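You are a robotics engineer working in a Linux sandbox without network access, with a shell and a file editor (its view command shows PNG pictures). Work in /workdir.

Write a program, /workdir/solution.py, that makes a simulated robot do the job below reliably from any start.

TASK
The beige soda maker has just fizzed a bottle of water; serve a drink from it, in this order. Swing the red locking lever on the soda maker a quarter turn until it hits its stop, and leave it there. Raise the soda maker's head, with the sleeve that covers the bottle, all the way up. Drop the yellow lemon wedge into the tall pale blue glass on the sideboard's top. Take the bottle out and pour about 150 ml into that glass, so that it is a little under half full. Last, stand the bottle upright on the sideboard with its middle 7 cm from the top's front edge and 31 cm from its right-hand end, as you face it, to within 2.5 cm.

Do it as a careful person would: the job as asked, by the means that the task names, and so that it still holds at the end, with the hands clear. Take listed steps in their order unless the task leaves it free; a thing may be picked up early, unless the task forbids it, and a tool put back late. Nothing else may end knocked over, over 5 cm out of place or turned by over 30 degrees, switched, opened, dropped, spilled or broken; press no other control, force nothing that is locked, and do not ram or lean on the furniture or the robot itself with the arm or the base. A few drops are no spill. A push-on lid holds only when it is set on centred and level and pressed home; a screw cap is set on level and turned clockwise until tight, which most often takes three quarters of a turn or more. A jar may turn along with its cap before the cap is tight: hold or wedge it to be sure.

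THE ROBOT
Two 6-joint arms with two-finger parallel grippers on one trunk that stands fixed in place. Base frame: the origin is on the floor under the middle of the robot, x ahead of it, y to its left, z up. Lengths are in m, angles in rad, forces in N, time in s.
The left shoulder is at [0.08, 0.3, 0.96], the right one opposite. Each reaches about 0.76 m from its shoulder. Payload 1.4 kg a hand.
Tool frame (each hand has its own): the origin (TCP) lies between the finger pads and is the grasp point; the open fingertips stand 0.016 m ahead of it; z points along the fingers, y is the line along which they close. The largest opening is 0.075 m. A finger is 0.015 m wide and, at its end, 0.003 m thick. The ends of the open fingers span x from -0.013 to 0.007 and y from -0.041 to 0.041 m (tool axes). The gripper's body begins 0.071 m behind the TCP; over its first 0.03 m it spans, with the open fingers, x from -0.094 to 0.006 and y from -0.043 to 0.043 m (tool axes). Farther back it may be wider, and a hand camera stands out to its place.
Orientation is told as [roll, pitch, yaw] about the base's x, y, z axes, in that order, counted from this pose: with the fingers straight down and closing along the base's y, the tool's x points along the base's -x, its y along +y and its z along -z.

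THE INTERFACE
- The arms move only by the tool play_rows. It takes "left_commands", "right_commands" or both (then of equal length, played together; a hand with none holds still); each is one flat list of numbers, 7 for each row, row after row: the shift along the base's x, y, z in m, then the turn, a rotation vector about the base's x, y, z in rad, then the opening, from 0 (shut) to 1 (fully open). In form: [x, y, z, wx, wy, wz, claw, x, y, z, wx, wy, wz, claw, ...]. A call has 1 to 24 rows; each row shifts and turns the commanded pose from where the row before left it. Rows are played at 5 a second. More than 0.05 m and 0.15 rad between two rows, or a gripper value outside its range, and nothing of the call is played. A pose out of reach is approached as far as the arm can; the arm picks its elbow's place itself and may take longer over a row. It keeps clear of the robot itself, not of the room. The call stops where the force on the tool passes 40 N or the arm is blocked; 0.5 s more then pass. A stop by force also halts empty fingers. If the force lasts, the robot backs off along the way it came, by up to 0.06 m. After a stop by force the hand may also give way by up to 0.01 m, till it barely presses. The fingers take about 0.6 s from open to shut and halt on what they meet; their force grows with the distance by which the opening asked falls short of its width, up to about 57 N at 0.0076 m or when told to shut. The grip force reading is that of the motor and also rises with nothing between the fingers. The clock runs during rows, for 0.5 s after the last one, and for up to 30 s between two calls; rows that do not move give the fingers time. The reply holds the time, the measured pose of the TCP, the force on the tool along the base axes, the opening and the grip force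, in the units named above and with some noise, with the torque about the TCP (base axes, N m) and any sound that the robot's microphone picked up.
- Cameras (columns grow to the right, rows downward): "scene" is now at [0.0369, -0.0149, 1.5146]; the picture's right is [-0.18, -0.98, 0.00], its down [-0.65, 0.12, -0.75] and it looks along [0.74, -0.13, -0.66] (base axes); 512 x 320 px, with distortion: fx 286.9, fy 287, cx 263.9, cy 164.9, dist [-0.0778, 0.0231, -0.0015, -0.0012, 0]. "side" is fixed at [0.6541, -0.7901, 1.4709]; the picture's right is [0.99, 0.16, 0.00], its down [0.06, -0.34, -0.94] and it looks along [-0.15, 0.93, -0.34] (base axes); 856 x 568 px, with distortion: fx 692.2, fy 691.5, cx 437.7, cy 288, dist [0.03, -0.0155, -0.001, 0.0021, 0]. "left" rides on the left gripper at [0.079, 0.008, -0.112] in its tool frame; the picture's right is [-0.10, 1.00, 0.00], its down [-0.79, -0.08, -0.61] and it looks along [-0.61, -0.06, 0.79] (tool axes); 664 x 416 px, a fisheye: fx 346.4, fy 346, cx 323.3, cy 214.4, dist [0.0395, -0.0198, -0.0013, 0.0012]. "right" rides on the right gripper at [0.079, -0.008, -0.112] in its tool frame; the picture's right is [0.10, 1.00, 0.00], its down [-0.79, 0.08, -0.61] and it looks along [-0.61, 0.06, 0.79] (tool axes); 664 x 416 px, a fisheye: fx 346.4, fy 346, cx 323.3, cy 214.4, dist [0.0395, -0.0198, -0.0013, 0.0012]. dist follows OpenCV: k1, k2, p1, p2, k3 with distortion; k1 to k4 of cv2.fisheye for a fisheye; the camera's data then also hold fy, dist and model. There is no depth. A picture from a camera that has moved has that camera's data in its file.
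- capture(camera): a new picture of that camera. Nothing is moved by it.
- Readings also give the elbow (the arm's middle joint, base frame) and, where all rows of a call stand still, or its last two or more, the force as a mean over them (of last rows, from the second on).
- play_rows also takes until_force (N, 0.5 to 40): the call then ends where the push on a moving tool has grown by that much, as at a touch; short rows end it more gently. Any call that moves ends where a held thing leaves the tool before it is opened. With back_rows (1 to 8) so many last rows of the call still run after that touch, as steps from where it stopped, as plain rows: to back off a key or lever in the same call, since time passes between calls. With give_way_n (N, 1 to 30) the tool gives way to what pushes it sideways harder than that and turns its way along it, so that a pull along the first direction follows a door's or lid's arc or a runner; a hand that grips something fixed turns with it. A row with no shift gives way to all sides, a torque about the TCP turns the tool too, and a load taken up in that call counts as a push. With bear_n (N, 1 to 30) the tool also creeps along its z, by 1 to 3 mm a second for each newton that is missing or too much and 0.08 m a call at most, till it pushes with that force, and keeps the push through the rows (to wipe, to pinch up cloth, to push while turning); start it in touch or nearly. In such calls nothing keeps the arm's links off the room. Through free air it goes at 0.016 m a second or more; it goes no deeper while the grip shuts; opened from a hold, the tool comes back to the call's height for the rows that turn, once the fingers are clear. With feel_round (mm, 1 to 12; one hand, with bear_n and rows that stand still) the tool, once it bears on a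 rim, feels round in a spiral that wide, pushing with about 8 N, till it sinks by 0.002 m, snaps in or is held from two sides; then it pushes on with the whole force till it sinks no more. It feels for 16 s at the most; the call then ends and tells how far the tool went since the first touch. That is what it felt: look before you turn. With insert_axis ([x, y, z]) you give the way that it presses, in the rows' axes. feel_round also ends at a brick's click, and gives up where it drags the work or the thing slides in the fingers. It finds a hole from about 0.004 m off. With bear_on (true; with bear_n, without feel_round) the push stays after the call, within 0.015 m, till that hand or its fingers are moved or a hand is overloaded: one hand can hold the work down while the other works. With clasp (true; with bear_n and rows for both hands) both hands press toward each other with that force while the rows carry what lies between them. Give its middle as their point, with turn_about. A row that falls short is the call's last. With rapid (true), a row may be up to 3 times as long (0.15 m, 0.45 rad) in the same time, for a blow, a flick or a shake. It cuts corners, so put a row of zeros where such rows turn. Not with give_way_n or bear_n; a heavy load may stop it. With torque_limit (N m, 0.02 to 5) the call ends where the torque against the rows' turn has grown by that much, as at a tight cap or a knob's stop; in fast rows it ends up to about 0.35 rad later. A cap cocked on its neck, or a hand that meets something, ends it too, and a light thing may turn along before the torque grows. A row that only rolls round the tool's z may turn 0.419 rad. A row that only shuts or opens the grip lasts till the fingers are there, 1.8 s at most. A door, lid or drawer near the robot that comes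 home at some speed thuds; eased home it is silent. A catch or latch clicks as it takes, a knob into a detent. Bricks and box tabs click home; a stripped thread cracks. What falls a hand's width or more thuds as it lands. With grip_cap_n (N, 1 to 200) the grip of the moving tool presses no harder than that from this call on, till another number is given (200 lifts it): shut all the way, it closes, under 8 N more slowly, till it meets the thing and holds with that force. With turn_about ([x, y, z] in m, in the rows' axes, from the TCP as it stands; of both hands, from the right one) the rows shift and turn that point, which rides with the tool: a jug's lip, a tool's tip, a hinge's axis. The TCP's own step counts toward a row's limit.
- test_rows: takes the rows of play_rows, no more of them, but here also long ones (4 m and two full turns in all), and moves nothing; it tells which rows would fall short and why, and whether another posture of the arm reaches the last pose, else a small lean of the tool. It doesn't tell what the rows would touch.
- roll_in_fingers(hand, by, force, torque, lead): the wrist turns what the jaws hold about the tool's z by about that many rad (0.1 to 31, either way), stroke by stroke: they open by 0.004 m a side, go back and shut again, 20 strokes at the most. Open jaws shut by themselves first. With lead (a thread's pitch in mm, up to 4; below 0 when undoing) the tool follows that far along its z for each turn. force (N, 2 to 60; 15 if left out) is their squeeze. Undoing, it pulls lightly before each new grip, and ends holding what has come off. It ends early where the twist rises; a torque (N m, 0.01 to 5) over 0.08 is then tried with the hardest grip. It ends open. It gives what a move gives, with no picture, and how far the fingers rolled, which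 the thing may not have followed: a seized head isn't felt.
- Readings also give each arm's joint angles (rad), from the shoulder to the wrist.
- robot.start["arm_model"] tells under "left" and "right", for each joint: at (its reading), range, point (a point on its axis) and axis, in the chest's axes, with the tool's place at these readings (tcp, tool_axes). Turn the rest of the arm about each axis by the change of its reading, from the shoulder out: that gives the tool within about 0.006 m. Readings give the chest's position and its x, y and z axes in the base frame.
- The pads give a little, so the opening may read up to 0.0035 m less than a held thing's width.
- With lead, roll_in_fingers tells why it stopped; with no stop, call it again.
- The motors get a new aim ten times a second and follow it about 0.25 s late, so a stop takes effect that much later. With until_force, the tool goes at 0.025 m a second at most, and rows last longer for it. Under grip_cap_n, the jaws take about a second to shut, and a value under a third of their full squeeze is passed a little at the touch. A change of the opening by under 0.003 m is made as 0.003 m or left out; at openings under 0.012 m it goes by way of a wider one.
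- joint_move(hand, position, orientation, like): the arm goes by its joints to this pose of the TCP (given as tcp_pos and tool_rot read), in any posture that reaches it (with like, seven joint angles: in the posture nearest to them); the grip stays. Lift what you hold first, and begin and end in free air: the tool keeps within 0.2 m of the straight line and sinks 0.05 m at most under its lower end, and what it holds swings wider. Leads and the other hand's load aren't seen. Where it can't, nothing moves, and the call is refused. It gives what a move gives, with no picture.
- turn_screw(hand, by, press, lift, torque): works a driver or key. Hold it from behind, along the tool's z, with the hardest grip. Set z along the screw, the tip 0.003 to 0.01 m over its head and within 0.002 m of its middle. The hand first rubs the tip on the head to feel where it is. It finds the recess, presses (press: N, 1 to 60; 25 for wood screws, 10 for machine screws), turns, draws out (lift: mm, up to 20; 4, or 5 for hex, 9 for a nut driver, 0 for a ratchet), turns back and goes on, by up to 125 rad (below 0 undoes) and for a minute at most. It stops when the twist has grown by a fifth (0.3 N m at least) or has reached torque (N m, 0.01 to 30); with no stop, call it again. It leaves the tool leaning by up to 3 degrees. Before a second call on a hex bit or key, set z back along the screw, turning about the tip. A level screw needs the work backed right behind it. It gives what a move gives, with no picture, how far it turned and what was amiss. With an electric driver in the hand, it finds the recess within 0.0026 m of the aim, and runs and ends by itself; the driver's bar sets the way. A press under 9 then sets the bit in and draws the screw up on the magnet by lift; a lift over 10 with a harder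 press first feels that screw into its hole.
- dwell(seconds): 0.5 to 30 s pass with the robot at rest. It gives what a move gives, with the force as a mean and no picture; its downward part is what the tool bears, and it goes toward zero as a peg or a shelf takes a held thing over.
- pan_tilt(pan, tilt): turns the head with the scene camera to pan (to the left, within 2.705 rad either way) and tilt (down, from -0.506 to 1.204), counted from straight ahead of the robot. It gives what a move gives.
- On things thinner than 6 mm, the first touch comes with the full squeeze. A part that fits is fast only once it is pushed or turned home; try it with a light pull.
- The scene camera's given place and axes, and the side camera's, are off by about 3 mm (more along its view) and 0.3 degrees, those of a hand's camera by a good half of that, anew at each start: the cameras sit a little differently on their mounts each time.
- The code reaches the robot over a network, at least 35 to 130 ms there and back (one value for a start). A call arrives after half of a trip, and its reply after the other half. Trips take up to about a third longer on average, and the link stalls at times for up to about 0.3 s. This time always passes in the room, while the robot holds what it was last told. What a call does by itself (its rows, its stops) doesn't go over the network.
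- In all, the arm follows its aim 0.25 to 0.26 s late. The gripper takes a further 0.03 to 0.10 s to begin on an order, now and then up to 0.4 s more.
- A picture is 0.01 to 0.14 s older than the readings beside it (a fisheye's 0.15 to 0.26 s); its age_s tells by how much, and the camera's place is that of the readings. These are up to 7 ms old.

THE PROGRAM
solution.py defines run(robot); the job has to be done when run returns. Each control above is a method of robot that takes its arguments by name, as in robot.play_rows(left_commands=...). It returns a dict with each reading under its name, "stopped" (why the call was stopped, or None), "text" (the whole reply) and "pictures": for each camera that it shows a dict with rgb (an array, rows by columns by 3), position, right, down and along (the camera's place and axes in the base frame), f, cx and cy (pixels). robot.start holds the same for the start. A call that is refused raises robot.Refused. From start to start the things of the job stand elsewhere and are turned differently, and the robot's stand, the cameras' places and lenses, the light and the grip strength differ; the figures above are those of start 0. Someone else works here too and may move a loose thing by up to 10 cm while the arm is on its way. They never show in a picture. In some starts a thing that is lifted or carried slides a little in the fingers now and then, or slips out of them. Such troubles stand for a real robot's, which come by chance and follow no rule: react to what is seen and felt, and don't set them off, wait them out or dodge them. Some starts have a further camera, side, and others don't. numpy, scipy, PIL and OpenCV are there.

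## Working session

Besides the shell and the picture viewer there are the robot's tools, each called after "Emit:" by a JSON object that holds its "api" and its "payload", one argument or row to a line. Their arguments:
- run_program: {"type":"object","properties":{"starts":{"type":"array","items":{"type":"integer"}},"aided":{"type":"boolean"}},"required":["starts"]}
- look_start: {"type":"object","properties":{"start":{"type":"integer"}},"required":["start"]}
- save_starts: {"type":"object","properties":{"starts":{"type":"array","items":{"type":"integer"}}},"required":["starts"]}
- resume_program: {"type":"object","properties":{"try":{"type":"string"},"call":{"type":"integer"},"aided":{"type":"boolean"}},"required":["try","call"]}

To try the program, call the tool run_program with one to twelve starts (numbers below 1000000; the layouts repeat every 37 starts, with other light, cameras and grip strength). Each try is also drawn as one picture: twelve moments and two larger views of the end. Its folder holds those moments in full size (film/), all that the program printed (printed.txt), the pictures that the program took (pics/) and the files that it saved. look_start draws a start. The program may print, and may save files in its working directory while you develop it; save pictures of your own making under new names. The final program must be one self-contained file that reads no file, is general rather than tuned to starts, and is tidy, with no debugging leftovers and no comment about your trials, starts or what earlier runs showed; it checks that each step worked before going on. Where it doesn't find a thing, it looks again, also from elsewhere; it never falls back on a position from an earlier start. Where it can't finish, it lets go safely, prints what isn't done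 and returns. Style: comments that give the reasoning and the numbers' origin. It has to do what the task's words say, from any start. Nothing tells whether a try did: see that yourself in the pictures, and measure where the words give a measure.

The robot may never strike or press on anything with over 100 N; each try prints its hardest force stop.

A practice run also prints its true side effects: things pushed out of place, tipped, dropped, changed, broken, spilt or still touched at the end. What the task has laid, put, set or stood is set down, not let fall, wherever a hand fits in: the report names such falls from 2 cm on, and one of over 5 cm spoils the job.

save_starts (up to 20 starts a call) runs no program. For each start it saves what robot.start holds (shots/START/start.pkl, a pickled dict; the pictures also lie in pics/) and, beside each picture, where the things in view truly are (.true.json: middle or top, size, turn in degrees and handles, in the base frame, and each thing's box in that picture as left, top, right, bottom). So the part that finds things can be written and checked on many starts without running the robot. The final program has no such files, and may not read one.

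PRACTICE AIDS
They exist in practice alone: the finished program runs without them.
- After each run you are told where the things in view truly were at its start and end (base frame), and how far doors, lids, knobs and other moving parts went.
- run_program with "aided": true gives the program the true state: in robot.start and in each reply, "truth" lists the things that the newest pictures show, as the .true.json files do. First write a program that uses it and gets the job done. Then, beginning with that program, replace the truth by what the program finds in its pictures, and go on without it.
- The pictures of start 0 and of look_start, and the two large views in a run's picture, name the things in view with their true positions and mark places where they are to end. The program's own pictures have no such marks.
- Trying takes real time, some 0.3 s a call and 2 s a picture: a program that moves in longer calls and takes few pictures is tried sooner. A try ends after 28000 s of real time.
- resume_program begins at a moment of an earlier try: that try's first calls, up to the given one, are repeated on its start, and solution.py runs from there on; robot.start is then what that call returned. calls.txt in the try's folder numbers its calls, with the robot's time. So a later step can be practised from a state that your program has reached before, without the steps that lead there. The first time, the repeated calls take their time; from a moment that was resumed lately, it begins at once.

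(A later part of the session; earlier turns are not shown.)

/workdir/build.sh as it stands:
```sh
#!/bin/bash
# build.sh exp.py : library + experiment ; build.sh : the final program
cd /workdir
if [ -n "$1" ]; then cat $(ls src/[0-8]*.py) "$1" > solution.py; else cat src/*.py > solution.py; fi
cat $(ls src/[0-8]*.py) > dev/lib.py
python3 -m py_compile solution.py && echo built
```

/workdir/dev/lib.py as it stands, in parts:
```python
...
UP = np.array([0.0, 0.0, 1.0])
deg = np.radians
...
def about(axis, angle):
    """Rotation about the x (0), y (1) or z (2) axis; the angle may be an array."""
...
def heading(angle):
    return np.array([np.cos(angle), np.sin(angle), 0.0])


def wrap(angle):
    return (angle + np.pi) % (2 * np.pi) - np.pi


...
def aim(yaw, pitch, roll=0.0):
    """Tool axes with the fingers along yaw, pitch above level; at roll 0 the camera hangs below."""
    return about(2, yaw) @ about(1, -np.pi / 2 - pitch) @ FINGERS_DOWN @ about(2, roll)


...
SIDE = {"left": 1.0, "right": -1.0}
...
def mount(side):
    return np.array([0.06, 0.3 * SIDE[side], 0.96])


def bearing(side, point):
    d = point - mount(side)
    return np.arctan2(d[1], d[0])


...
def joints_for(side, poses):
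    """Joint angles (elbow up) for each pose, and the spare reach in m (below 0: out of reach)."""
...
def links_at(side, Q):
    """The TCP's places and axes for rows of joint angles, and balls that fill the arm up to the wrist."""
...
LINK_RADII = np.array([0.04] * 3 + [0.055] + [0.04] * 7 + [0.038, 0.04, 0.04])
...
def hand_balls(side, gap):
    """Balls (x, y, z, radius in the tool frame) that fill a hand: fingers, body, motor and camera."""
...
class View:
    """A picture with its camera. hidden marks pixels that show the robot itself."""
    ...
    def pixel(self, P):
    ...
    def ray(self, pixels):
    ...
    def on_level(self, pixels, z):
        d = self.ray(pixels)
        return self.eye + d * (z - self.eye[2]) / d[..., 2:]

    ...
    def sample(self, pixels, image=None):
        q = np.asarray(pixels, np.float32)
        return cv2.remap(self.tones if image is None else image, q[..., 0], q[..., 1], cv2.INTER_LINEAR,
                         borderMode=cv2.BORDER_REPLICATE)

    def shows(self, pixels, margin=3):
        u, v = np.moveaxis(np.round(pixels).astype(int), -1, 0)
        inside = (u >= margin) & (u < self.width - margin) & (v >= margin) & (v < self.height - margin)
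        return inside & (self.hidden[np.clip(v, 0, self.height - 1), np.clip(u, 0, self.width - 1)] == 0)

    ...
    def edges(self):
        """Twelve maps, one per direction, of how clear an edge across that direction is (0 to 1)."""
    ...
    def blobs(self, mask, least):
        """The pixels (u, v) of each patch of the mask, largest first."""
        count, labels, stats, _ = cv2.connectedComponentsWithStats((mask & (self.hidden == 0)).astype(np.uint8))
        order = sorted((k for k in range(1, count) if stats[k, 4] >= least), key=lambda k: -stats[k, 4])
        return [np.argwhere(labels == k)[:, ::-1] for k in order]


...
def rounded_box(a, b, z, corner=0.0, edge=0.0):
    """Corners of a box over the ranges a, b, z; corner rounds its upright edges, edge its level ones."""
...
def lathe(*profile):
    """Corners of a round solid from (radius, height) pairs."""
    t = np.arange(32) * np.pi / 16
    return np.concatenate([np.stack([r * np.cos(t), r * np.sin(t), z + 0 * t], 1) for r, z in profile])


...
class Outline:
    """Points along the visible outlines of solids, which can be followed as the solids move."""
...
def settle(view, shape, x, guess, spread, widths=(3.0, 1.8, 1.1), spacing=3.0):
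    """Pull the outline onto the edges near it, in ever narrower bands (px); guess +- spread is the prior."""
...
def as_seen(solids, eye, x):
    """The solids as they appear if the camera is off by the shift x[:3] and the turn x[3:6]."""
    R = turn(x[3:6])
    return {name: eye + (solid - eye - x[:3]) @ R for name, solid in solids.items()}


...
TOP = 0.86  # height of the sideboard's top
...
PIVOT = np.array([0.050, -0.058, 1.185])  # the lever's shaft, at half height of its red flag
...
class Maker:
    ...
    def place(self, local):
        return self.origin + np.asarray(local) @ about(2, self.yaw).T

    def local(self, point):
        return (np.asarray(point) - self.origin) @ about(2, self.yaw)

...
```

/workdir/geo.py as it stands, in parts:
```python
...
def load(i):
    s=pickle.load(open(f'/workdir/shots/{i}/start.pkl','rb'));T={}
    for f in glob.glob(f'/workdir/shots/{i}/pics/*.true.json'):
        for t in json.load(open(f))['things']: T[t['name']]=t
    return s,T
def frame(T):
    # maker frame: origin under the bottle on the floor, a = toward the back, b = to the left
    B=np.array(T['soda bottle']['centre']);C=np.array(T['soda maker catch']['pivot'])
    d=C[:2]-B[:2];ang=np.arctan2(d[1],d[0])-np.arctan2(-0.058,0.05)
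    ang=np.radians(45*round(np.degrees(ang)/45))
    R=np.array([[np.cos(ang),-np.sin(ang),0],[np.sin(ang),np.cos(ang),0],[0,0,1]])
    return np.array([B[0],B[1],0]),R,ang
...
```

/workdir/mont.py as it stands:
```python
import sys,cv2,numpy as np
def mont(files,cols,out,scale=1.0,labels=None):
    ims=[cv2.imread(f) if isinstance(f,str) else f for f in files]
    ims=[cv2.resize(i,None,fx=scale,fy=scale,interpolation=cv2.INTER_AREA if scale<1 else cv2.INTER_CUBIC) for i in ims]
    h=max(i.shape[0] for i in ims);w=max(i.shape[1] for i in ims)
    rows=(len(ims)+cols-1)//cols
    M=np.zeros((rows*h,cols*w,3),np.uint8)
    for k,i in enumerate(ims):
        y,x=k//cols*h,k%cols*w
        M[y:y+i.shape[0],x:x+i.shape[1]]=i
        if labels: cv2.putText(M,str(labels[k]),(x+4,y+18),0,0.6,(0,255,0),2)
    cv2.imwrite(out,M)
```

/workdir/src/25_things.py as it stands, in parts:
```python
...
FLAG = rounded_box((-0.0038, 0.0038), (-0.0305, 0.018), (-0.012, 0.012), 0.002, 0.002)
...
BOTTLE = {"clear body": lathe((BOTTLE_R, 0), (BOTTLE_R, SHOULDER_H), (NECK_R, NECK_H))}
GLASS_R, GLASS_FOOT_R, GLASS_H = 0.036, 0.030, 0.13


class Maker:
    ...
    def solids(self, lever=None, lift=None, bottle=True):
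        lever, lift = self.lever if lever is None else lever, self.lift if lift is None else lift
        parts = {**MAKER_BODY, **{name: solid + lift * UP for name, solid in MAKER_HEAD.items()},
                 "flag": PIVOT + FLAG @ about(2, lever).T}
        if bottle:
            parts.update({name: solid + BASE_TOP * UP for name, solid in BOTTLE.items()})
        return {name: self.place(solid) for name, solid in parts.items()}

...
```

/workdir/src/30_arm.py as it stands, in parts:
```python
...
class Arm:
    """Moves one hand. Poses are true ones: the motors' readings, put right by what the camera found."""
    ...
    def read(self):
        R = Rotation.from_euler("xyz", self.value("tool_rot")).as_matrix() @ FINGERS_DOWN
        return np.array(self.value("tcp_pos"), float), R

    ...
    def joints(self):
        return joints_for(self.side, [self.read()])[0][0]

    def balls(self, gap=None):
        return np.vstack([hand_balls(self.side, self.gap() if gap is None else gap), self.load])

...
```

View /workdir/v/a.png

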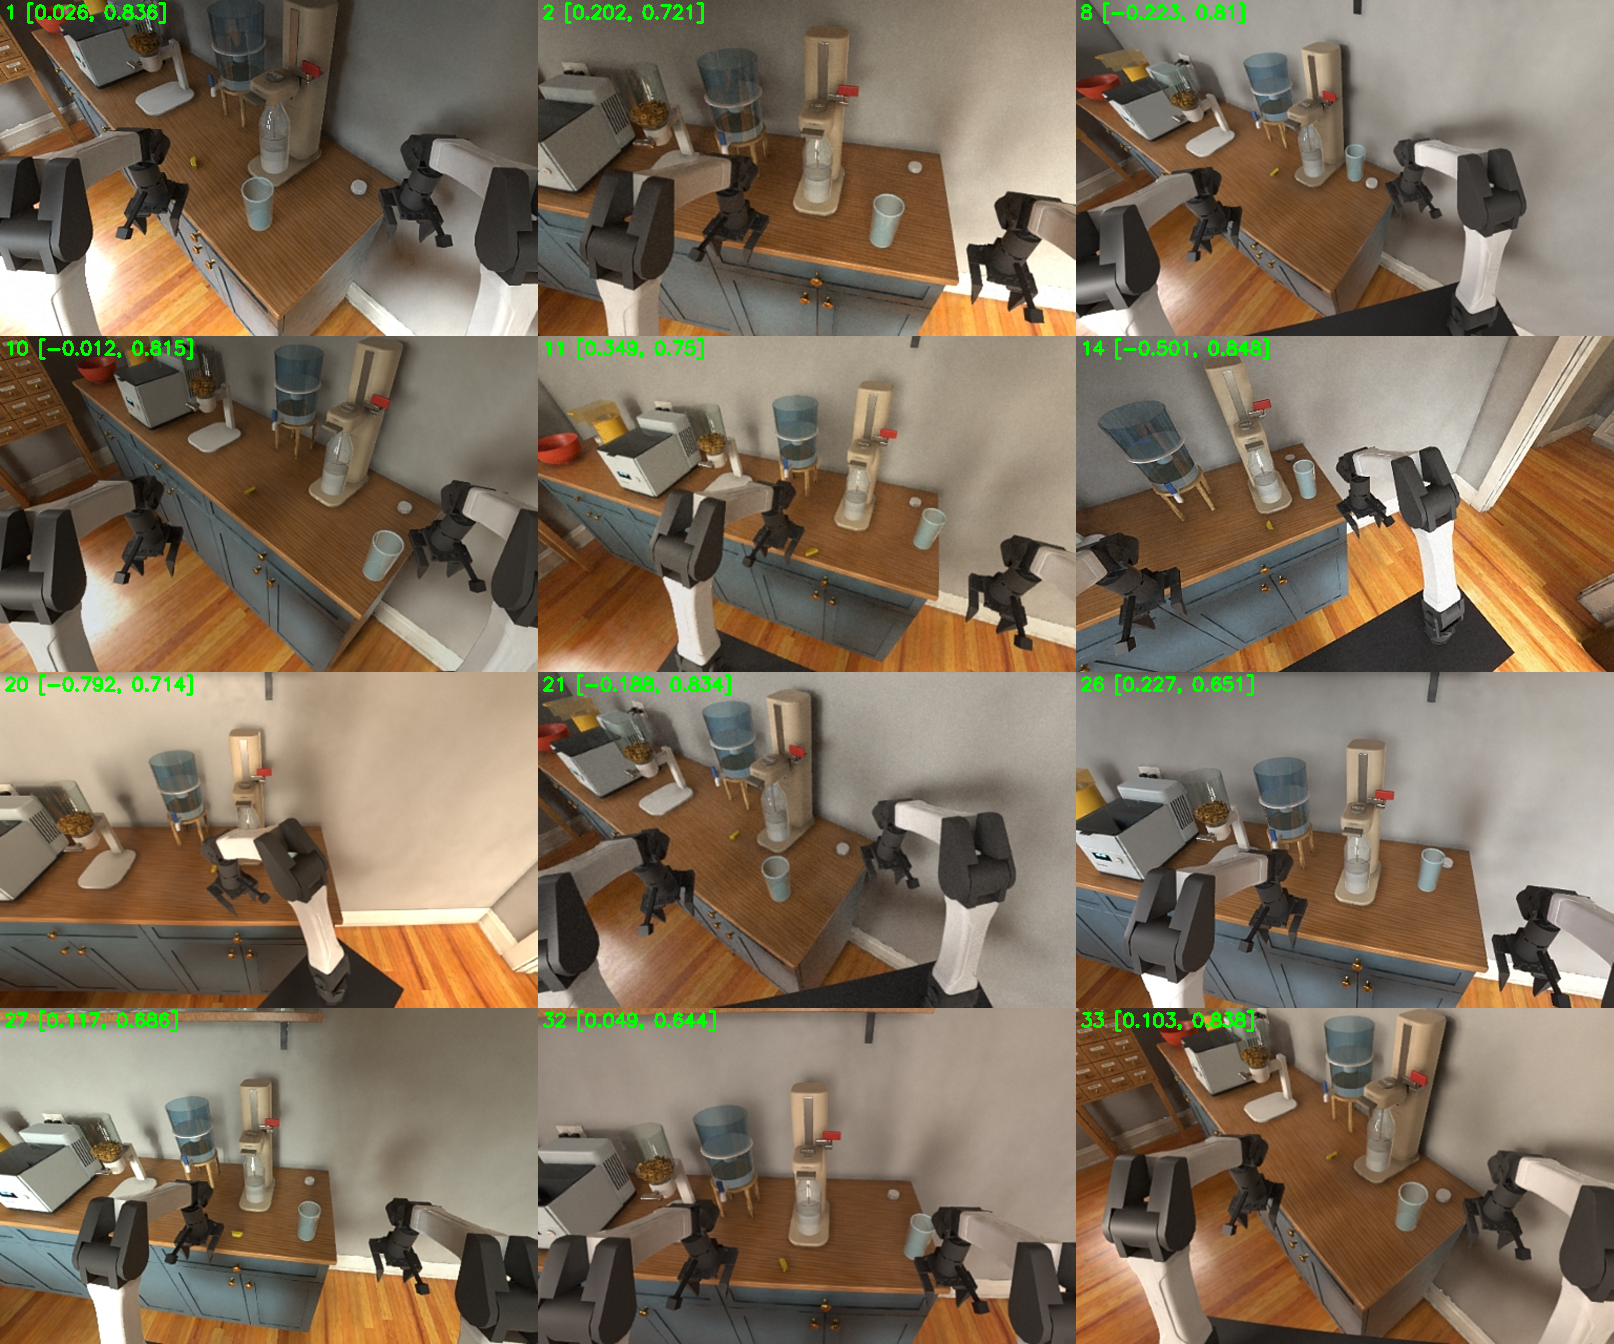

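```bash
cd /workdir; cat > dev/truth.py <<'E'
import sys;sys.path[:0]=['/workdir','/workdir/dev']
from offs import *
import geo
from mont import mont
np.set_printoptions(precision=3,suppress=True,linewidth=220)
def truth(i):
    s,T=geo.load(i);O,M,yaw=geo.frame(T);m=Maker(O[0],O[1],yaw)
    g=np.array(T['tall glass']['centre'])*[1,1,0] if 'tall glass' in T else None
    l=T.get('lemon wedge');t=T.get('sideboard')
    corner=np.array(t['top'])*[1,1,0]-0.061*heading(yaw)-1.0*heading(yaw+np.pi/2) if t else None
    return s,T,m,g,l,corner
E
cat > /tmp/b.py <<'E'
import sys;sys.path[:0]=['/workdir','/workdir/dev']
from truth import *
for i in range(37):
    s,T,m,g,l,c=truth(i);goal=c+0.07*heading(m.yaw)+0.31*heading(m.yaw+np.pi/2) if c is not None else None
    D=lambda p:'    ?    ' if p is None else '%.2f/%.2f'%tuple(np.linalg.norm((np.array(p)-mount(k))[:2]) for k in SIDE)
    v=View(s['pictures']['scene']);col=lambda p:v.sample(v.pixel(np.array(p))[None,None])[0,0].round(2)
    print(i,round(np.degrees(m.yaw)),'bottle',D(m.origin),'glass',D(g),'lemon',D(l and l['centre']),'goal',D(goal),'goal loc',goal is not None and m.local(goal)[:2].round(2),'glass',m.local(g)[:2].round(2),'| glass',col(g+0.95*UP),'wall',col(m.place([0.3,-0.2,1.1])),'lem',l and col(l['centre']),'flag',col(m.place(PIVOT-[0,0.012,0])))
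E
python3 /tmp/b.py
```

```text
0 0 bottle 0.62/0.73 glass 0.75/0.69 lemon 0.45/0.65 goal 0.51/0.59 goal loc [-0.14 -0.05] glass [ 0.05 -0.2 ] | glass [ 5.01 -0.05  0.14] wall [4.97 0.32 0.03] lem [4.43 2.79 0.95] flag [ 4.45  2.53 -0.9 ]
1 -45 bottle 0.64/0.66 glass 0.46/0.53 lemon 0.59/0.82 goal 0.44/0.64 goal loc [-0.21  0.  ] glass [-0.15 -0.11] | glass [ 4.85 -0.01  0.09] wall [4.73 0.11 0.05] lem [4.56 2.64 1.01] flag [ 3.97  2.43 -0.91]
2 0 bottle 0.62/0.74 glass 0.60/0.54 lemon 0.47/0.82 goal     ?     goal loc False glass [-0.11 -0.19] | glass [ 5.19 -0.01  0.13] wall [5.03 0.34 0.04] lem [ 3.45  0.46 -0.03] flag [ 4.37  2.39 -0.81]
3 0 bottle 0.62/0.74 glass 0.61/0.51 lemon 0.46/0.83 goal     ?     goal loc False glass [-0.12 -0.23] | glass [ 4.93 -0.09  0.13] wall [4.96 0.29 0.04] lem [3.68 0.99 0.21] flag [ 4.57  2.07 -0.76]
4 0 bottle 0.66/0.68 glass 0.67/0.57 lemon 0.44/0.62 goal 0.51/0.59 goal loc [-0.14  0.05] glass [-0.06 -0.13] | glass [ 5.04 -0.05  0.12] wall [5.   0.32 0.04] lem [4.56 2.65 0.92] flag [ 4.41  2.31 -0.76]
5 0 bottle 0.64/0.70 glass 0.63/0.52 lemon 0.51/0.61 goal     ?     goal loc False glass [-0.11 -0.16] | glass [ 4.99 -0.2   0.08] wall [4.74 0.17 0.01] lem [4.49 2.48 0.93] flag [ 4.22  1.99 -0.78]
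6 0 bottle 0.63/0.71 glass 0.74/0.65 lemon 0.41/0.69 goal 0.48/0.66 goal loc [-0.14  0.09] glass [ 0.02 -0.18] | glass [ 5.2  -0.11  0.11] wall [5.13 0.24 0.04] lem [4.36 2.46 0.85] flag [ 4.62  2.13 -0.78]
7 -45 bottle 0.65/0.65 glass 0.66/0.46 lemon 0.57/0.72 goal 0.50/0.54 goal loc [-0.14 -0.08] glass [ 0.04 -0.22] | glass [5.07 0.05 0.09] wall [4.86 0.46 0.05] lem [4.36 2.68 0.85] flag [ 4.18  2.86 -0.91]
8 -45 bottle 0.68/0.68 glass 0.73/0.58 lemon 0.66/0.78 goal 0.44/0.64 goal loc [-0.26 -0.  ] glass [ 0.07 -0.14] | glass [ 5.05 -0.18  0.11] wall [5.13 0.15 0.01] lem [4.23 3.06 1.07] flag [ 4.38  2.52 -0.95]
9 0 bottle 0.62/0.74 glass 0.66/0.62 lemon 0.44/0.80 goal 0.51/0.59 goal loc [-0.14 -0.07] glass [-0.04 -0.18] | glass [ 5.26 -0.14  0.07] wall [ 5.16  0.25 -0.01] lem [ 3.71  0.28 -0.07] flag [ 4.56  2.32 -0.89]
10 -45 bottle 0.83/0.67 glass 0.67/0.35 lemon 0.70/0.76 goal 0.60/0.56 goal loc [-0.23 -0.  ] glass [-0.17 -0.27] | glass [ 5.01 -0.02  0.12] wall [4.94 0.26 0.05] lem [3.64 2.95 0.86] flag [ 4.28  2.48 -0.88]
11 0 bottle 0.66/0.76 glass 0.73/0.61 lemon 0.43/0.66 goal 0.49/0.62 goal loc [-0.17  0.  ] glass [-0.04 -0.26] | glass [5.09 0.01 0.14] wall [5.06 0.39 0.04] lem [4.65 2.87 1.03] flag [ 4.51  2.46 -0.77]
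12 -45 bottle 0.71/0.69 glass 0.72/0.55 lemon 0.63/0.80 goal 0.56/0.60 goal loc [-0.14 -0.05] glass [ 0.04 -0.18] | glass [ 4.86 -0.42  0.12] wall [ 4.82 -0.05  0.03] lem [4.06 3.12 1.23] flag [ 4.23  2.26 -0.89]
13 0 bottle 0.66/0.80 glass 0.58/0.54 lemon 0.47/0.80 goal 0.56/0.63 goal loc [-0.14 -0.1 ] glass [-0.17 -0.21] | glass [4.77 0.04 0.05] wall [ 4.65  0.32 -0.02] lem [ 3.75  0.65 -0.08] flag [ 4.12  2.22 -0.85]
14 0 bottle 0.74/0.69 glass 0.78/0.62 lemon 0.61/0.59 goal 0.58/0.60 goal loc [-0.14  0.08] glass [-0.04 -0.13] | glass [ 5.18 -0.25  0.11] wall [5.05 0.21 0.03] lem [4.62 2.04 0.65] flag [ 4.5   2.1  -0.76]
15 0 bottle 0.63/0.71 glass 0.73/0.63 lemon 0.49/0.68 goal     ?     goal loc False glass [ 0.01 -0.2 ] | glass [ 5.13 -0.19  0.11] wall [5.08 0.16 0.02] lem [4.41 2.05 0.55] flag [ 4.53  2.22 -0.84]
16 0 bottle 0.65/0.68 glass 0.74/0.59 lemon 0.48/0.70 goal     ?     goal loc False glass [-0.02 -0.2 ] | glass [5.04 0.09 0.12] wall [4.96 0.48 0.05] lem [4.48 3.25 1.16] flag [ 4.34  2.64 -0.85]
17 0 bottle 0.68/0.66 glass 0.80/0.62 lemon 0.48/0.65 goal 0.54/0.56 goal loc [-0.14  0.04] glass [ 0.02 -0.2 ] | glass [ 4.93 -0.06  0.09] wall [ 4.88  0.39 -0.01] lem [4.45 2.76 0.88] flag [ 4.18  2.48 -0.84]
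18 0 bottle 0.61/0.75 glass 0.61/0.48 lemon 0.47/0.63 goal     ?     goal loc False glass [-0.16 -0.27] | glass [ 4.95 -0.06  0.11] wall [4.94 0.17 0.05] lem [4.17 2.3  0.58] flag [ 4.44  2.26 -0.86]
19 0 bottle 0.62/0.73 glass 0.65/0.56 lemon 0.51/0.73 goal     ?     goal loc False glass [-0.08 -0.21] | glass [ 4.89 -0.21  0.1 ] wall [4.86 0.09 0.04] lem [4.26 2.34 0.83] flag [ 4.41  2.01 -0.81]
20 -45 bottle 0.95/0.56 glass 0.97/0.49 lemon 0.85/0.57 goal 0.71/0.36 goal loc [-0.24  0.  ] glass [-0.03 -0.15] | glass [ 3.82  0.54 -0.01] wall [4.95 0.61 0.04] lem [4.67 2.1  0.55] flag [ 4.56  2.36 -0.75]
21 -45 bottle 0.68/0.68 glass 0.47/0.49 lemon 0.66/0.78 goal 0.44/0.64 goal loc [-0.26 -0.  ] glass [-0.18 -0.15] | glass [4.84 0.14 0.08] wall [5.08 0.19 0.01] lem [4.16 3.13 1.06] flag [ 4.35  2.63 -0.94]
22 0 bottle 0.66/0.67 glass 0.60/0.50 lemon 0.50/0.75 goal 0.51/0.59 goal loc [-0.14  0.06] glass [-0.15 -0.1 ] | glass [5.01 0.24 0.12] wall [5.01 0.58 0.04] lem [4.07 2.85 0.71] flag [ 4.37  2.56 -0.74]
23 0 bottle 0.66/0.68 glass 0.74/0.57 lemon 0.54/0.66 goal 0.51/0.59 goal loc [-0.14  0.04] glass [-0.03 -0.21] | glass [ 5.12 -0.02  0.15] wall [5.04 0.39 0.07] lem [4.65 2.37 0.75] flag [ 4.52  2.32 -0.77]
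24 -45 bottle 0.63/0.66 glass 0.52/0.53 lemon 0.50/0.70 goal 0.44/0.64 goal loc [-0.2  0. ] glass [-0.07 -0.12] | glass [ 5.05 -0.19  0.1 ] wall [5.04 0.08 0.04] lem [4.5  2.44 0.86] flag [ 4.39  2.5  -0.9 ]
25 -45 bottle 0.74/0.62 glass 0.61/0.31 lemon 0.60/0.71 goal 0.50/0.54 goal loc [-0.24  0.  ] glass [-0.15 -0.28] | glass [5.04 0.05 0.03] wall [ 5.19  0.22 -0.03] lem [4.58 2.34 0.71] flag [ 4.53  2.17 -0.88]
26 0 bottle 0.62/0.74 glass 0.76/0.70 lemon 0.48/0.80 goal     ?     goal loc False glass [ 0.07 -0.23] | glass [ 5.16 -0.24  0.11] wall [5.16 0.12 0.02] lem [ 3.81  0.44 -0.03] flag [ 4.54  2.29 -0.87]
27 0 bottle 0.66/0.80 glass 0.60/0.56 lemon 0.47/0.68 goal 0.48/0.66 goal loc [-0.19 -0.  ] glass [-0.15 -0.21] | glass [5.11 0.02 0.14] wall [5.1  0.22 0.08] lem [4.86 2.55 1.01] flag [ 4.56  2.04 -0.72]
28 0 bottle 0.63/0.72 glass 0.70/0.60 lemon 0.53/0.67 goal     ?     goal loc False glass [-0.03 -0.2 ] | glass [ 4.94 -0.01  0.12] wall [4.91 0.39 0.03] lem [4.62 2.57 0.88] flag [ 4.44  2.34 -0.83]
29 0 bottle 0.63/0.71 glass 0.66/0.55 lemon 0.45/0.77 goal     ?     goal loc False glass [-0.08 -0.2 ] | glass [ 5.07 -0.32  0.15] wall [4.99 0.09 0.06] lem [3.75 0.07 0.06] flag [ 4.48  2.13 -0.8 ]
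30 0 bottle 0.67/0.66 glass 0.67/0.46 lemon 0.46/0.67 goal 0.51/0.59 goal loc [-0.14  0.08] glass [-0.15 -0.18] | glass [ 5.01 -0.24  0.09] wall [ 4.89  0.1  -0.01] lem [4.44 2.68 1.03] flag [ 4.33  2.28 -0.95]
31 0 bottle 0.63/0.72 glass 0.57/0.47 lemon 0.47/0.63 goal 0.54/0.56 goal loc [-0.14 -0.09] glass [-0.18 -0.19] | glass [ 5.04 -0.04  0.14] wall [4.85 0.24 0.07] lem [4.3  2.74 1.03] flag [ 4.28  2.47 -0.84]
32 0 bottle 0.64/0.70 glass 0.77/0.52 lemon 0.48/0.62 goal 0.57/0.53 goal loc [-0.14 -0.09] glass [-0.08 -0.33] | glass [ 5.07 -0.    0.09] wall [4.95 0.4  0.  ] lem [4.51 2.6  0.82] flag [ 4.47  2.25 -0.82]
33 -45 bottle 0.69/0.68 glass 0.57/0.45 lemon 0.66/0.79 goal 0.44/0.64 goal loc [-0.26 -0.  ] glass [-0.09 -0.21] | glass [4.99 0.07 0.11] wall [5.12 0.35 0.02] lem [3.91 2.92 0.75] flag [ 4.4   2.62 -0.91]
34 -45 bottle 0.67/0.67 glass 0.52/0.46 lemon 0.65/0.78 goal 0.44/0.64 goal loc [-0.24  0.  ] glass [-0.12 -0.19] | glass [4.76 0.26 0.12] wall [4.95 0.31 0.06] lem [4.08 3.15 1.09] flag [ 4.23  2.74 -0.9 ]
35 -45 bottle 0.69/0.68 glass 0.51/0.45 lemon 0.54/0.71 goal 0.53/0.64 goal loc [-0.17 -0.  ] glass [-0.14 -0.2 ] | glass [4.84 0.07 0.09] wall [4.86 0.23 0.02] lem [4.27 2.82 1.07] flag [ 4.34  2.18 -0.84]
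36 0 bottle 0.61/0.76 glass 0.55/0.50 lemon 0.49/0.83 goal 0.49/0.62 goal loc [-0.14 -0.05] glass [-0.16 -0.22] | glass [ 5.12 -0.06  0.1 ] wall [5.14 0.21 0.04] lem [ 3.91  0.46 -0.03] flag [ 4.61  2.21 -0.8 ]
```

```bash
cd /workdir; cat > /tmp/b.py <<'E'
import sys;sys.path[:0]=['/workdir','/workdir/dev']
from truth import *
for pitch in (-60,-50,-45,-42,-38,-34,-30,-25):
  row=[]
  for roll in (0,15,30,45,60,90):
    R=aim(0,deg(pitch),deg(roll));B=hand_balls('left',0.04);z=B[:,:3]@R[2]-B[:,3];tip=z[B[:,2]>0].min();rest=z[B[:,2]<-0.03].min()
    ds=np.arange(0.5,0.85,0.002);sp=joints_for('left',[(mount('left')*[1,1,0]+[d,0,TOP-tip]-R@[0,0,0.009]*[1,1,0],R) for d in ds])[1]
    row.append(f'{ds[sp>0.0].max():.3f}/{(rest-tip)*1000:3.0f}')
  print(pitch,row)
for i in (1,7,8,10,12,14,20,21,25,33,34,35):
    s,T,m,g,l,c=truth(i);p=np.array(l['centre']);b=bearing('left',p)
    print(i,p,'dist',np.linalg.norm((p-mount('left'))[:2]).round(3),'misalign',round(np.degrees(wrap(2*(deg(l['yaw'])-b))/2)),'edge',((p-c)@heading(m.yaw)).round(3),'loc',m.local(p)[:2])
E
python3 /tmp/b.py
```

```text
-60 ['0.600/ 47', '0.600/ 45', '0.604/ 43', '0.610/ 42', '0.618/ 41', '0.640/ 41']
-50 ['0.646/ 33', '0.646/ 38', '0.648/ 36', '0.654/ 34', '0.662/ 33', '0.682/ 33']
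-45 ['0.666/ 20', '0.666/ 27', '0.670/ 32', '0.674/ 30', '0.682/ 29', '0.700/ 29']
-42 ['0.680/ 12', '0.680/ 20', '0.682/ 29', '0.686/ 27', '0.694/ 26', '0.710/ 26']
-38 ['0.696/  1', '0.696/  9', '0.698/ 21', '0.702/ 24', '0.708/ 23', '0.724/ 23']
-34 ['0.710/-10', '0.710/ -1', '0.712/ 11', '0.716/ 20', '0.722/ 19', '0.736/ 19']
-30 ['0.724/-21', '0.724/-12', '0.726/  1', '0.730/ 16', '0.734/ 15', '0.748/ 15']
-25 ['0.740/-35', '0.740/-25', '0.742/-11', '0.744/  6', '0.748/ 10', '0.758/ 10']
1 [0.645 0.27  0.867] dist 0.586 misalign 24 edge 0.115 loc [-0.168  0.177]
7 [0.611 0.171 0.867] dist 0.566 misalign 13 edge 0.062 loc [-0.145  0.105]
8 [0.704 0.148 0.867] dist 0.662 misalign -32 edge 0.243 loc [-0.086  0.132]
10 [0.718 0.074 0.867] dist 0.696 misalign -35 edge 0.106 loc [-0.197  0.19 ]
12 [0.678 0.201 0.867] dist 0.626 misalign -65 edge 0.038 loc [-0.169  0.151]
14 [ 0.577 -0.02   0.867] dist 0.608 misalign 35 edge 0.077 loc [-0.129  0.045]
20 [ 0.624 -0.337  0.867] dist 0.851 misalign 3 edge 0.229 loc [-0.085  0.133]
21 [0.702 0.151 0.867] dist 0.659 misalign -32 edge 0.24 loc [-0.086  0.133]
25 [0.635 0.124 0.867] dist 0.601 misalign 37 edge 0.112 loc [-0.202  0.167]
33 [0.706 0.146 0.867] dist 0.664 misalign -32 edge 0.246 loc [-0.086  0.132]
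34 [0.694 0.159 0.867] dist 0.649 misalign -32 edge 0.229 loc [-0.086  0.134]
35 [0.585 0.179 0.867] dist 0.539 misalign -70 edge 0.037 loc [-0.2   0.07]
```

```bash
cd /workdir; python3 - <<'E'
s=open('src/25_things.py').read()
s=s.replace('''GLASS_R, GLASS_FOOT_R, GLASS_H = 0.036, 0.030, 0.13
''','''GLASS_R, RIM, GLASS_FLOOR = 0.036, TOP + 0.13, TOP + 0.007
GLASS = {"clear glass": lathe((0.0317, TOP), (GLASS_R, RIM)), "clear rim": lathe((GLASS_R, RIM - 3e-4), (GLASS_R, RIM)),
         "clear lip": lathe((0.0337, RIM - 3e-4), (0.0337, RIM))}
SLAB, SLAB_DEPTH = 0.025, 0.5  # the sideboard's top: its thickness, and from the front edge to the wall


def moved(solids, place, yaw=0.0):
    return {name: place + solid @ about(2, yaw).T for name, solid in solids.items()}
''')
open('src/25_things.py','w').write(s)
E
cat > src/40_finding.py <<'E'


# ---------------------------------------------------------------- finding things with the head's camera

def edge_match(view, solids):
    """How well the solids' outline lies on the picture's edges as it stands (0 to 1)."""
    line = Outline(view, solids, 4.0)
    if len(line.pixels) < 8:
        return 0.0
    kinds = np.round(np.arctan2(line.normals[:, 1], line.normals[:, 0]) * 12 / np.pi).astype(int) % 12
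    u, v = np.round(line.pixels).astype(int).T
    return float(view.edges()[kinds, v, u].mean())


def find_maker(view):
    """The maker, or None. Its red flag tells about where it is; the outline tells how it is turned."""
    red = (view.tones[..., 2] < -0.4) & (view.tones[..., 1] > 1.2)
    guesses = []
    for blob in view.blobs(red, 10)[:5]:
        flag = view.on_level(blob.mean(0), PIVOT[2])
        if np.hypot(*flag[:2]) < 1.2 and view.ray(blob.mean(0))[2] < 0:
            for yaw in np.arctan2(flag[1], flag[0]) + deg(np.arange(-80, 81, 8)):
                x = np.r_[(flag - about(2, yaw) @ (PIVOT + FLAG.mean(0)))[:2], yaw]
                guesses.append((edge_match(view, Maker(*x).solids()), x))
    fits = [settle(view, lambda x: as_seen(Maker(*x[:3]).solids(), view.eye, x[3:]), np.r_[x, np.zeros(6)],
                   np.r_[x, np.zeros(6)], np.r_[0.02, 0.02, 0.15, HEAD_CAMERA_ERROR])
            for _, x in sorted(guesses, key=lambda guess: -guess[0])[:3]]
    best = max(fits, key=lambda fit: fit.score, default=None)
    return best


HEAD_CAMERA_ERROR = np.repeat([0.003, deg(0.3)], 3)  # as the robot's description gives it


def flat_map(view, maker, a, b):
    """The tones on the top's plane over a grid in the maker's frame, and which of them can be seen."""
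    pixels = view.pixel(maker.place(np.stack(np.broadcast_arrays(a[:, None], b, TOP), -1)))
    return view.sample(pixels), view.shows(pixels)


def find_top(view, maker):
    """The top's front right corner and the way it faces, or None."""
    def first_end(wood, seen):
        """Going along the first axis, where the wood ends in most columns."""
        both = seen[:-4] & seen[4:]
        drop = ((wood[:-4] > 0.5) & (wood[4:] < 0.5) & both).sum(1) / (both.sum(1) + 15)
        return int(np.argmax(drop)) + 2, drop.max()

    def wood_in(a, b, frame):
        tones, seen = flat_map(view, frame, a, b)
        return np.abs(tones[..., 1] - colour) < 0.55, seen

    tones, seen = flat_map(view, maker, np.arange(-0.17, -0.08, 0.01), np.arange(-0.15, 0.35, 0.01))
    colour = np.median(tones[seen][:, 1])
    a, b, best = np.arange(-0.1, -0.5, -0.003), np.arange(-0.08, -0.7, -0.003), None
    for turned in deg(np.arange(-8, 9, 2)):
        frame = Maker(*maker.origin[:2], maker.yaw + turned)
        front, share = first_end(*wood_in(a, np.arange(-0.2, 0.6, 0.005), frame))
        if best is None or share > best[0]:
            best = (share, frame, a[front])
    share, frame, front = best
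    wood, seen = wood_in(front + np.arange(0.03, 0.47, 0.004), b, frame)
    end, end_share = first_end(wood.T, seen.T)
    guess = np.r_[frame.place([front + 0.012, b[end], 0])[:2], frame.yaw]

    def shape(x):
        # Only the front edge and the right end count, so the slab is drawn on far to the back and left.
        slab = rounded_box((0, 2), (0, 4), (TOP - SLAB, TOP))
        return {**moved({"slab": slab}, np.r_[x[:2], 0], x[2])}
    fit = settle(view, shape, guess, guess, np.array([0.015, 0.015, 0.03]))
    return fit, share, end_share, guess
E
cat > dev/t_scene.py <<'E'
from truth import *
import time
def scene_view(s):
    v=View(s['pictures']['scene'])
    for k in SIDE:
        a=Arm(None,dict(s),k);P,R,links=links_at(k,a.joints());B=a.balls()
        C=np.vstack([np.c_[P[0]+B[:,:3]@R[0].T,B[:,3]],np.c_[links[0],LINK_RADII]])
        for *c,r in C:
            cv2.circle(v.hidden,tuple(int(x) for x in v.pixel(c)),int((r+0.015)*v.f/max((c-v.eye)@v.axes[2],0.1)),1,-1)
    return v
if __name__=='__main__':
  for i in range(40):
    s,T,m,g,l,c=truth(i);v=scene_view(s);t=time.time();f=find_maker(v);t1=time.time()-t
    M=Maker(*f.x[:3]);f2,sh,sh2,g0=find_top(v,M)
    E=lambda x:c is not None and ((np.r_[x[:2],0]-c)@about(2,m.yaw)*1000)[:2].round(0)
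    print(i,round(f.score,2),len(f.hits),(m.local(M.origin)[:2]*1000).round(0),round(np.degrees(M.yaw-m.yaw),1),round(t1,1),'| top',round(sh,2),round(sh2,2),E(g0),round(f2.score,2),E(f2.x),round(np.degrees(f2.x[2]-m.yaw),1))
E
./build.sh /tmp/e.py; cd dev; python3 t_scene.py
```

```text
built
0 0.81 292 [5. 1.] -0.0 0.4 | top 0.85 0.88 [6. 7.] 0.48 [19.  1.] -0.1
1 0.83 300 [2. 3.] -0.6 0.5 | top 0.74 0.85 [ 8. -7.] 0.61 [10. -0.] -0.1
2 0.8 296 [7. 0.] 0.3 0.3 | top 0.83 0.88 False 0.41 False -0.2
3 0.79 235 [4. 0.] 0.2 0.5 | top 0.82 0.88 False 0.4 False 0.7
4 0.81 237 [2. 4.] 0.4 0.4 | top 0.86 0.88 [1. 3.] 0.46 [21. -1.] 0.3
5 0.79 233 [6. 1.] 0.2 0.4 | top 0.8 0.88 False 0.52 False 0.1
6 0.79 303 [2. 2.] 0.3 0.3 | top 0.85 0.47 [-2. -2.] 0.34 [13.  0.] 0.0
7 0.86 302 [6. 4.] -0.2 0.3 | top 0.79 0.82 [16. -3.] 0.68 [16. -0.] -0.4
8 0.84 230 [0. 2.] -0.9 0.4 | top 0.74 0.61 [ 2. -6.] 0.33 [ 5. -3.] 0.2
9 0.81 232 [6. 8.] 0.6 0.5 | top 0.82 0.88 [11. 11.] 0.43 [23.  8.] 0.2
10 0.83 249 [2. 7.] -0.3 0.5 | top 0.91 0.79 [5. 8.] 0.63 [16.  4.] -0.1
11 0.79 229 [ 7. -1.] 0.5 0.4 | top 0.83 0.53 [10. -7.] 0.43 [28. -6.] 0.0
12 0.83 251 [4. 5.] -0.1 0.5 | top 0.91 0.67 [11. -2.] 0.47 [21. -2.] 0.5
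13 0.83 245 [-1.  4.] 0.4 0.3 | top 0.82 0.88 [-3.  8.] 0.44 [15.  2.] 0.3
14 0.84 225 [ 9. -5.] 0.3 0.3 | top 0.88 0.76 [ 9. -8.] 0.58 [30. -8.] 0.5
15 0.78 230 [1. 6.] 0.1 0.3 | top 0.85 0.39 False 0.45 False -0.0
16 0.78 304 [2. 0.] 0.4 0.4 | top 0.86 0.64 False 0.4 False -0.0
17 0.81 304 [ 7. -2.] 0.3 0.3 | top 0.87 0.48 [ 6. -3.] 0.33 [18. -2.] 0.1
18 0.8 247 [-0.  6.] -0.0 0.3 | top 0.84 0.88 False 0.52 False -0.1
19 0.81 228 [-2.  1.] 0.3 0.3 | top 0.84 0.88 False 0.52 False 0.4
20 0.82 133 [1. 0.] 0.4 0.3 | top 0.88 0.78 [ 2. -3.] 0.43 [15.  0.] -0.2
21 0.83 255 [3. 4.] -1.0 0.4 | top 0.76 0.71 [ 13. -11.] 0.49 [11. -1.] 0.3
22 0.82 303 [4. 7.] 0.5 0.3 | top 0.86 0.88 [4. 9.] 0.45 [17.  6.] 0.2
23 0.79 238 [ 6. -2.] -0.3 0.3 | top 0.88 0.52 [3. 0.] 0.52 [22. -5.] 0.0
24 0.8 273 [6. 3.] -0.4 0.4 | top 0.75 0.83 [15. -5.] 0.56 [16. -2.] 0.3
25 0.82 280 [1. 1.] -0.3 0.4 | top 0.88 0.43 [ 7. -5.] 0.55 [14. -5.] 0.3
26 0.84 265 [5. 4.] 0.6 0.3 | top 0.82 0.88 False 0.39 False 0.1
27 0.81 211 [4. 7.] -0.4 0.3 | top 0.81 0.88 [ 3. 10.] 0.47 [20.  7.] -0.2
28 0.8 292 [5. 3.] 0.3 0.3 | top 0.85 0.85 False 0.38 False 0.0
29 0.81 246 [8. 2.] 0.0 0.3 | top 0.85 0.85 False 0.38 False -0.4
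30 0.82 236 [3. 2.] 0.3 0.3 | top 0.87 0.57 [2. 2.] 0.4 [23.  1.] 0.7
31 0.78 264 [8. 2.] 0.3 0.3 | top 0.8 0.85 [2. 6.] 0.43 [21.  1.] 0.0
32 0.81 263 [ 2. -3.] -0.2 0.3 | top 0.86 0.65 [-2. -6.] 0.32 [10. -3.] -0.5
33 0.83 272 [ 5. 10.] -0.9 0.4 | top 0.69 0.83 [18. -6.] 0.54 [16.  4.] 0.4
34 0.86 288 [-3.  2.] -0.6 0.4 | top 0.73 0.71 [ 1. -8.] 0.52 [ 4. -2.] 0.0
35 0.83 246 [0. 7.] -0.8 0.5 | top 0.87 0.8 [4. 1.] 0.54 [12.  3.] 0.4
36 0.83 237 [5. 2.] -0.2 0.3 | top 0.83 0.88 [5. 8.] 0.47 [20.  1.] -0.1
37 0.84 290 [8. 2.] 0.2 0.3 | top 0.85 0.88 [10.  4.] 0.45 [23. -2.] -0.0
38 0.86 237 [3. 2.] -0.2 0.4 | top 0.76 0.84 [ 14. -10.] 0.52 [15. -4.] 0.4
39 0.82 260 [2. 6.] 0.6 0.3 | top 0.82 0.88 False 0.38 False 0.1
```

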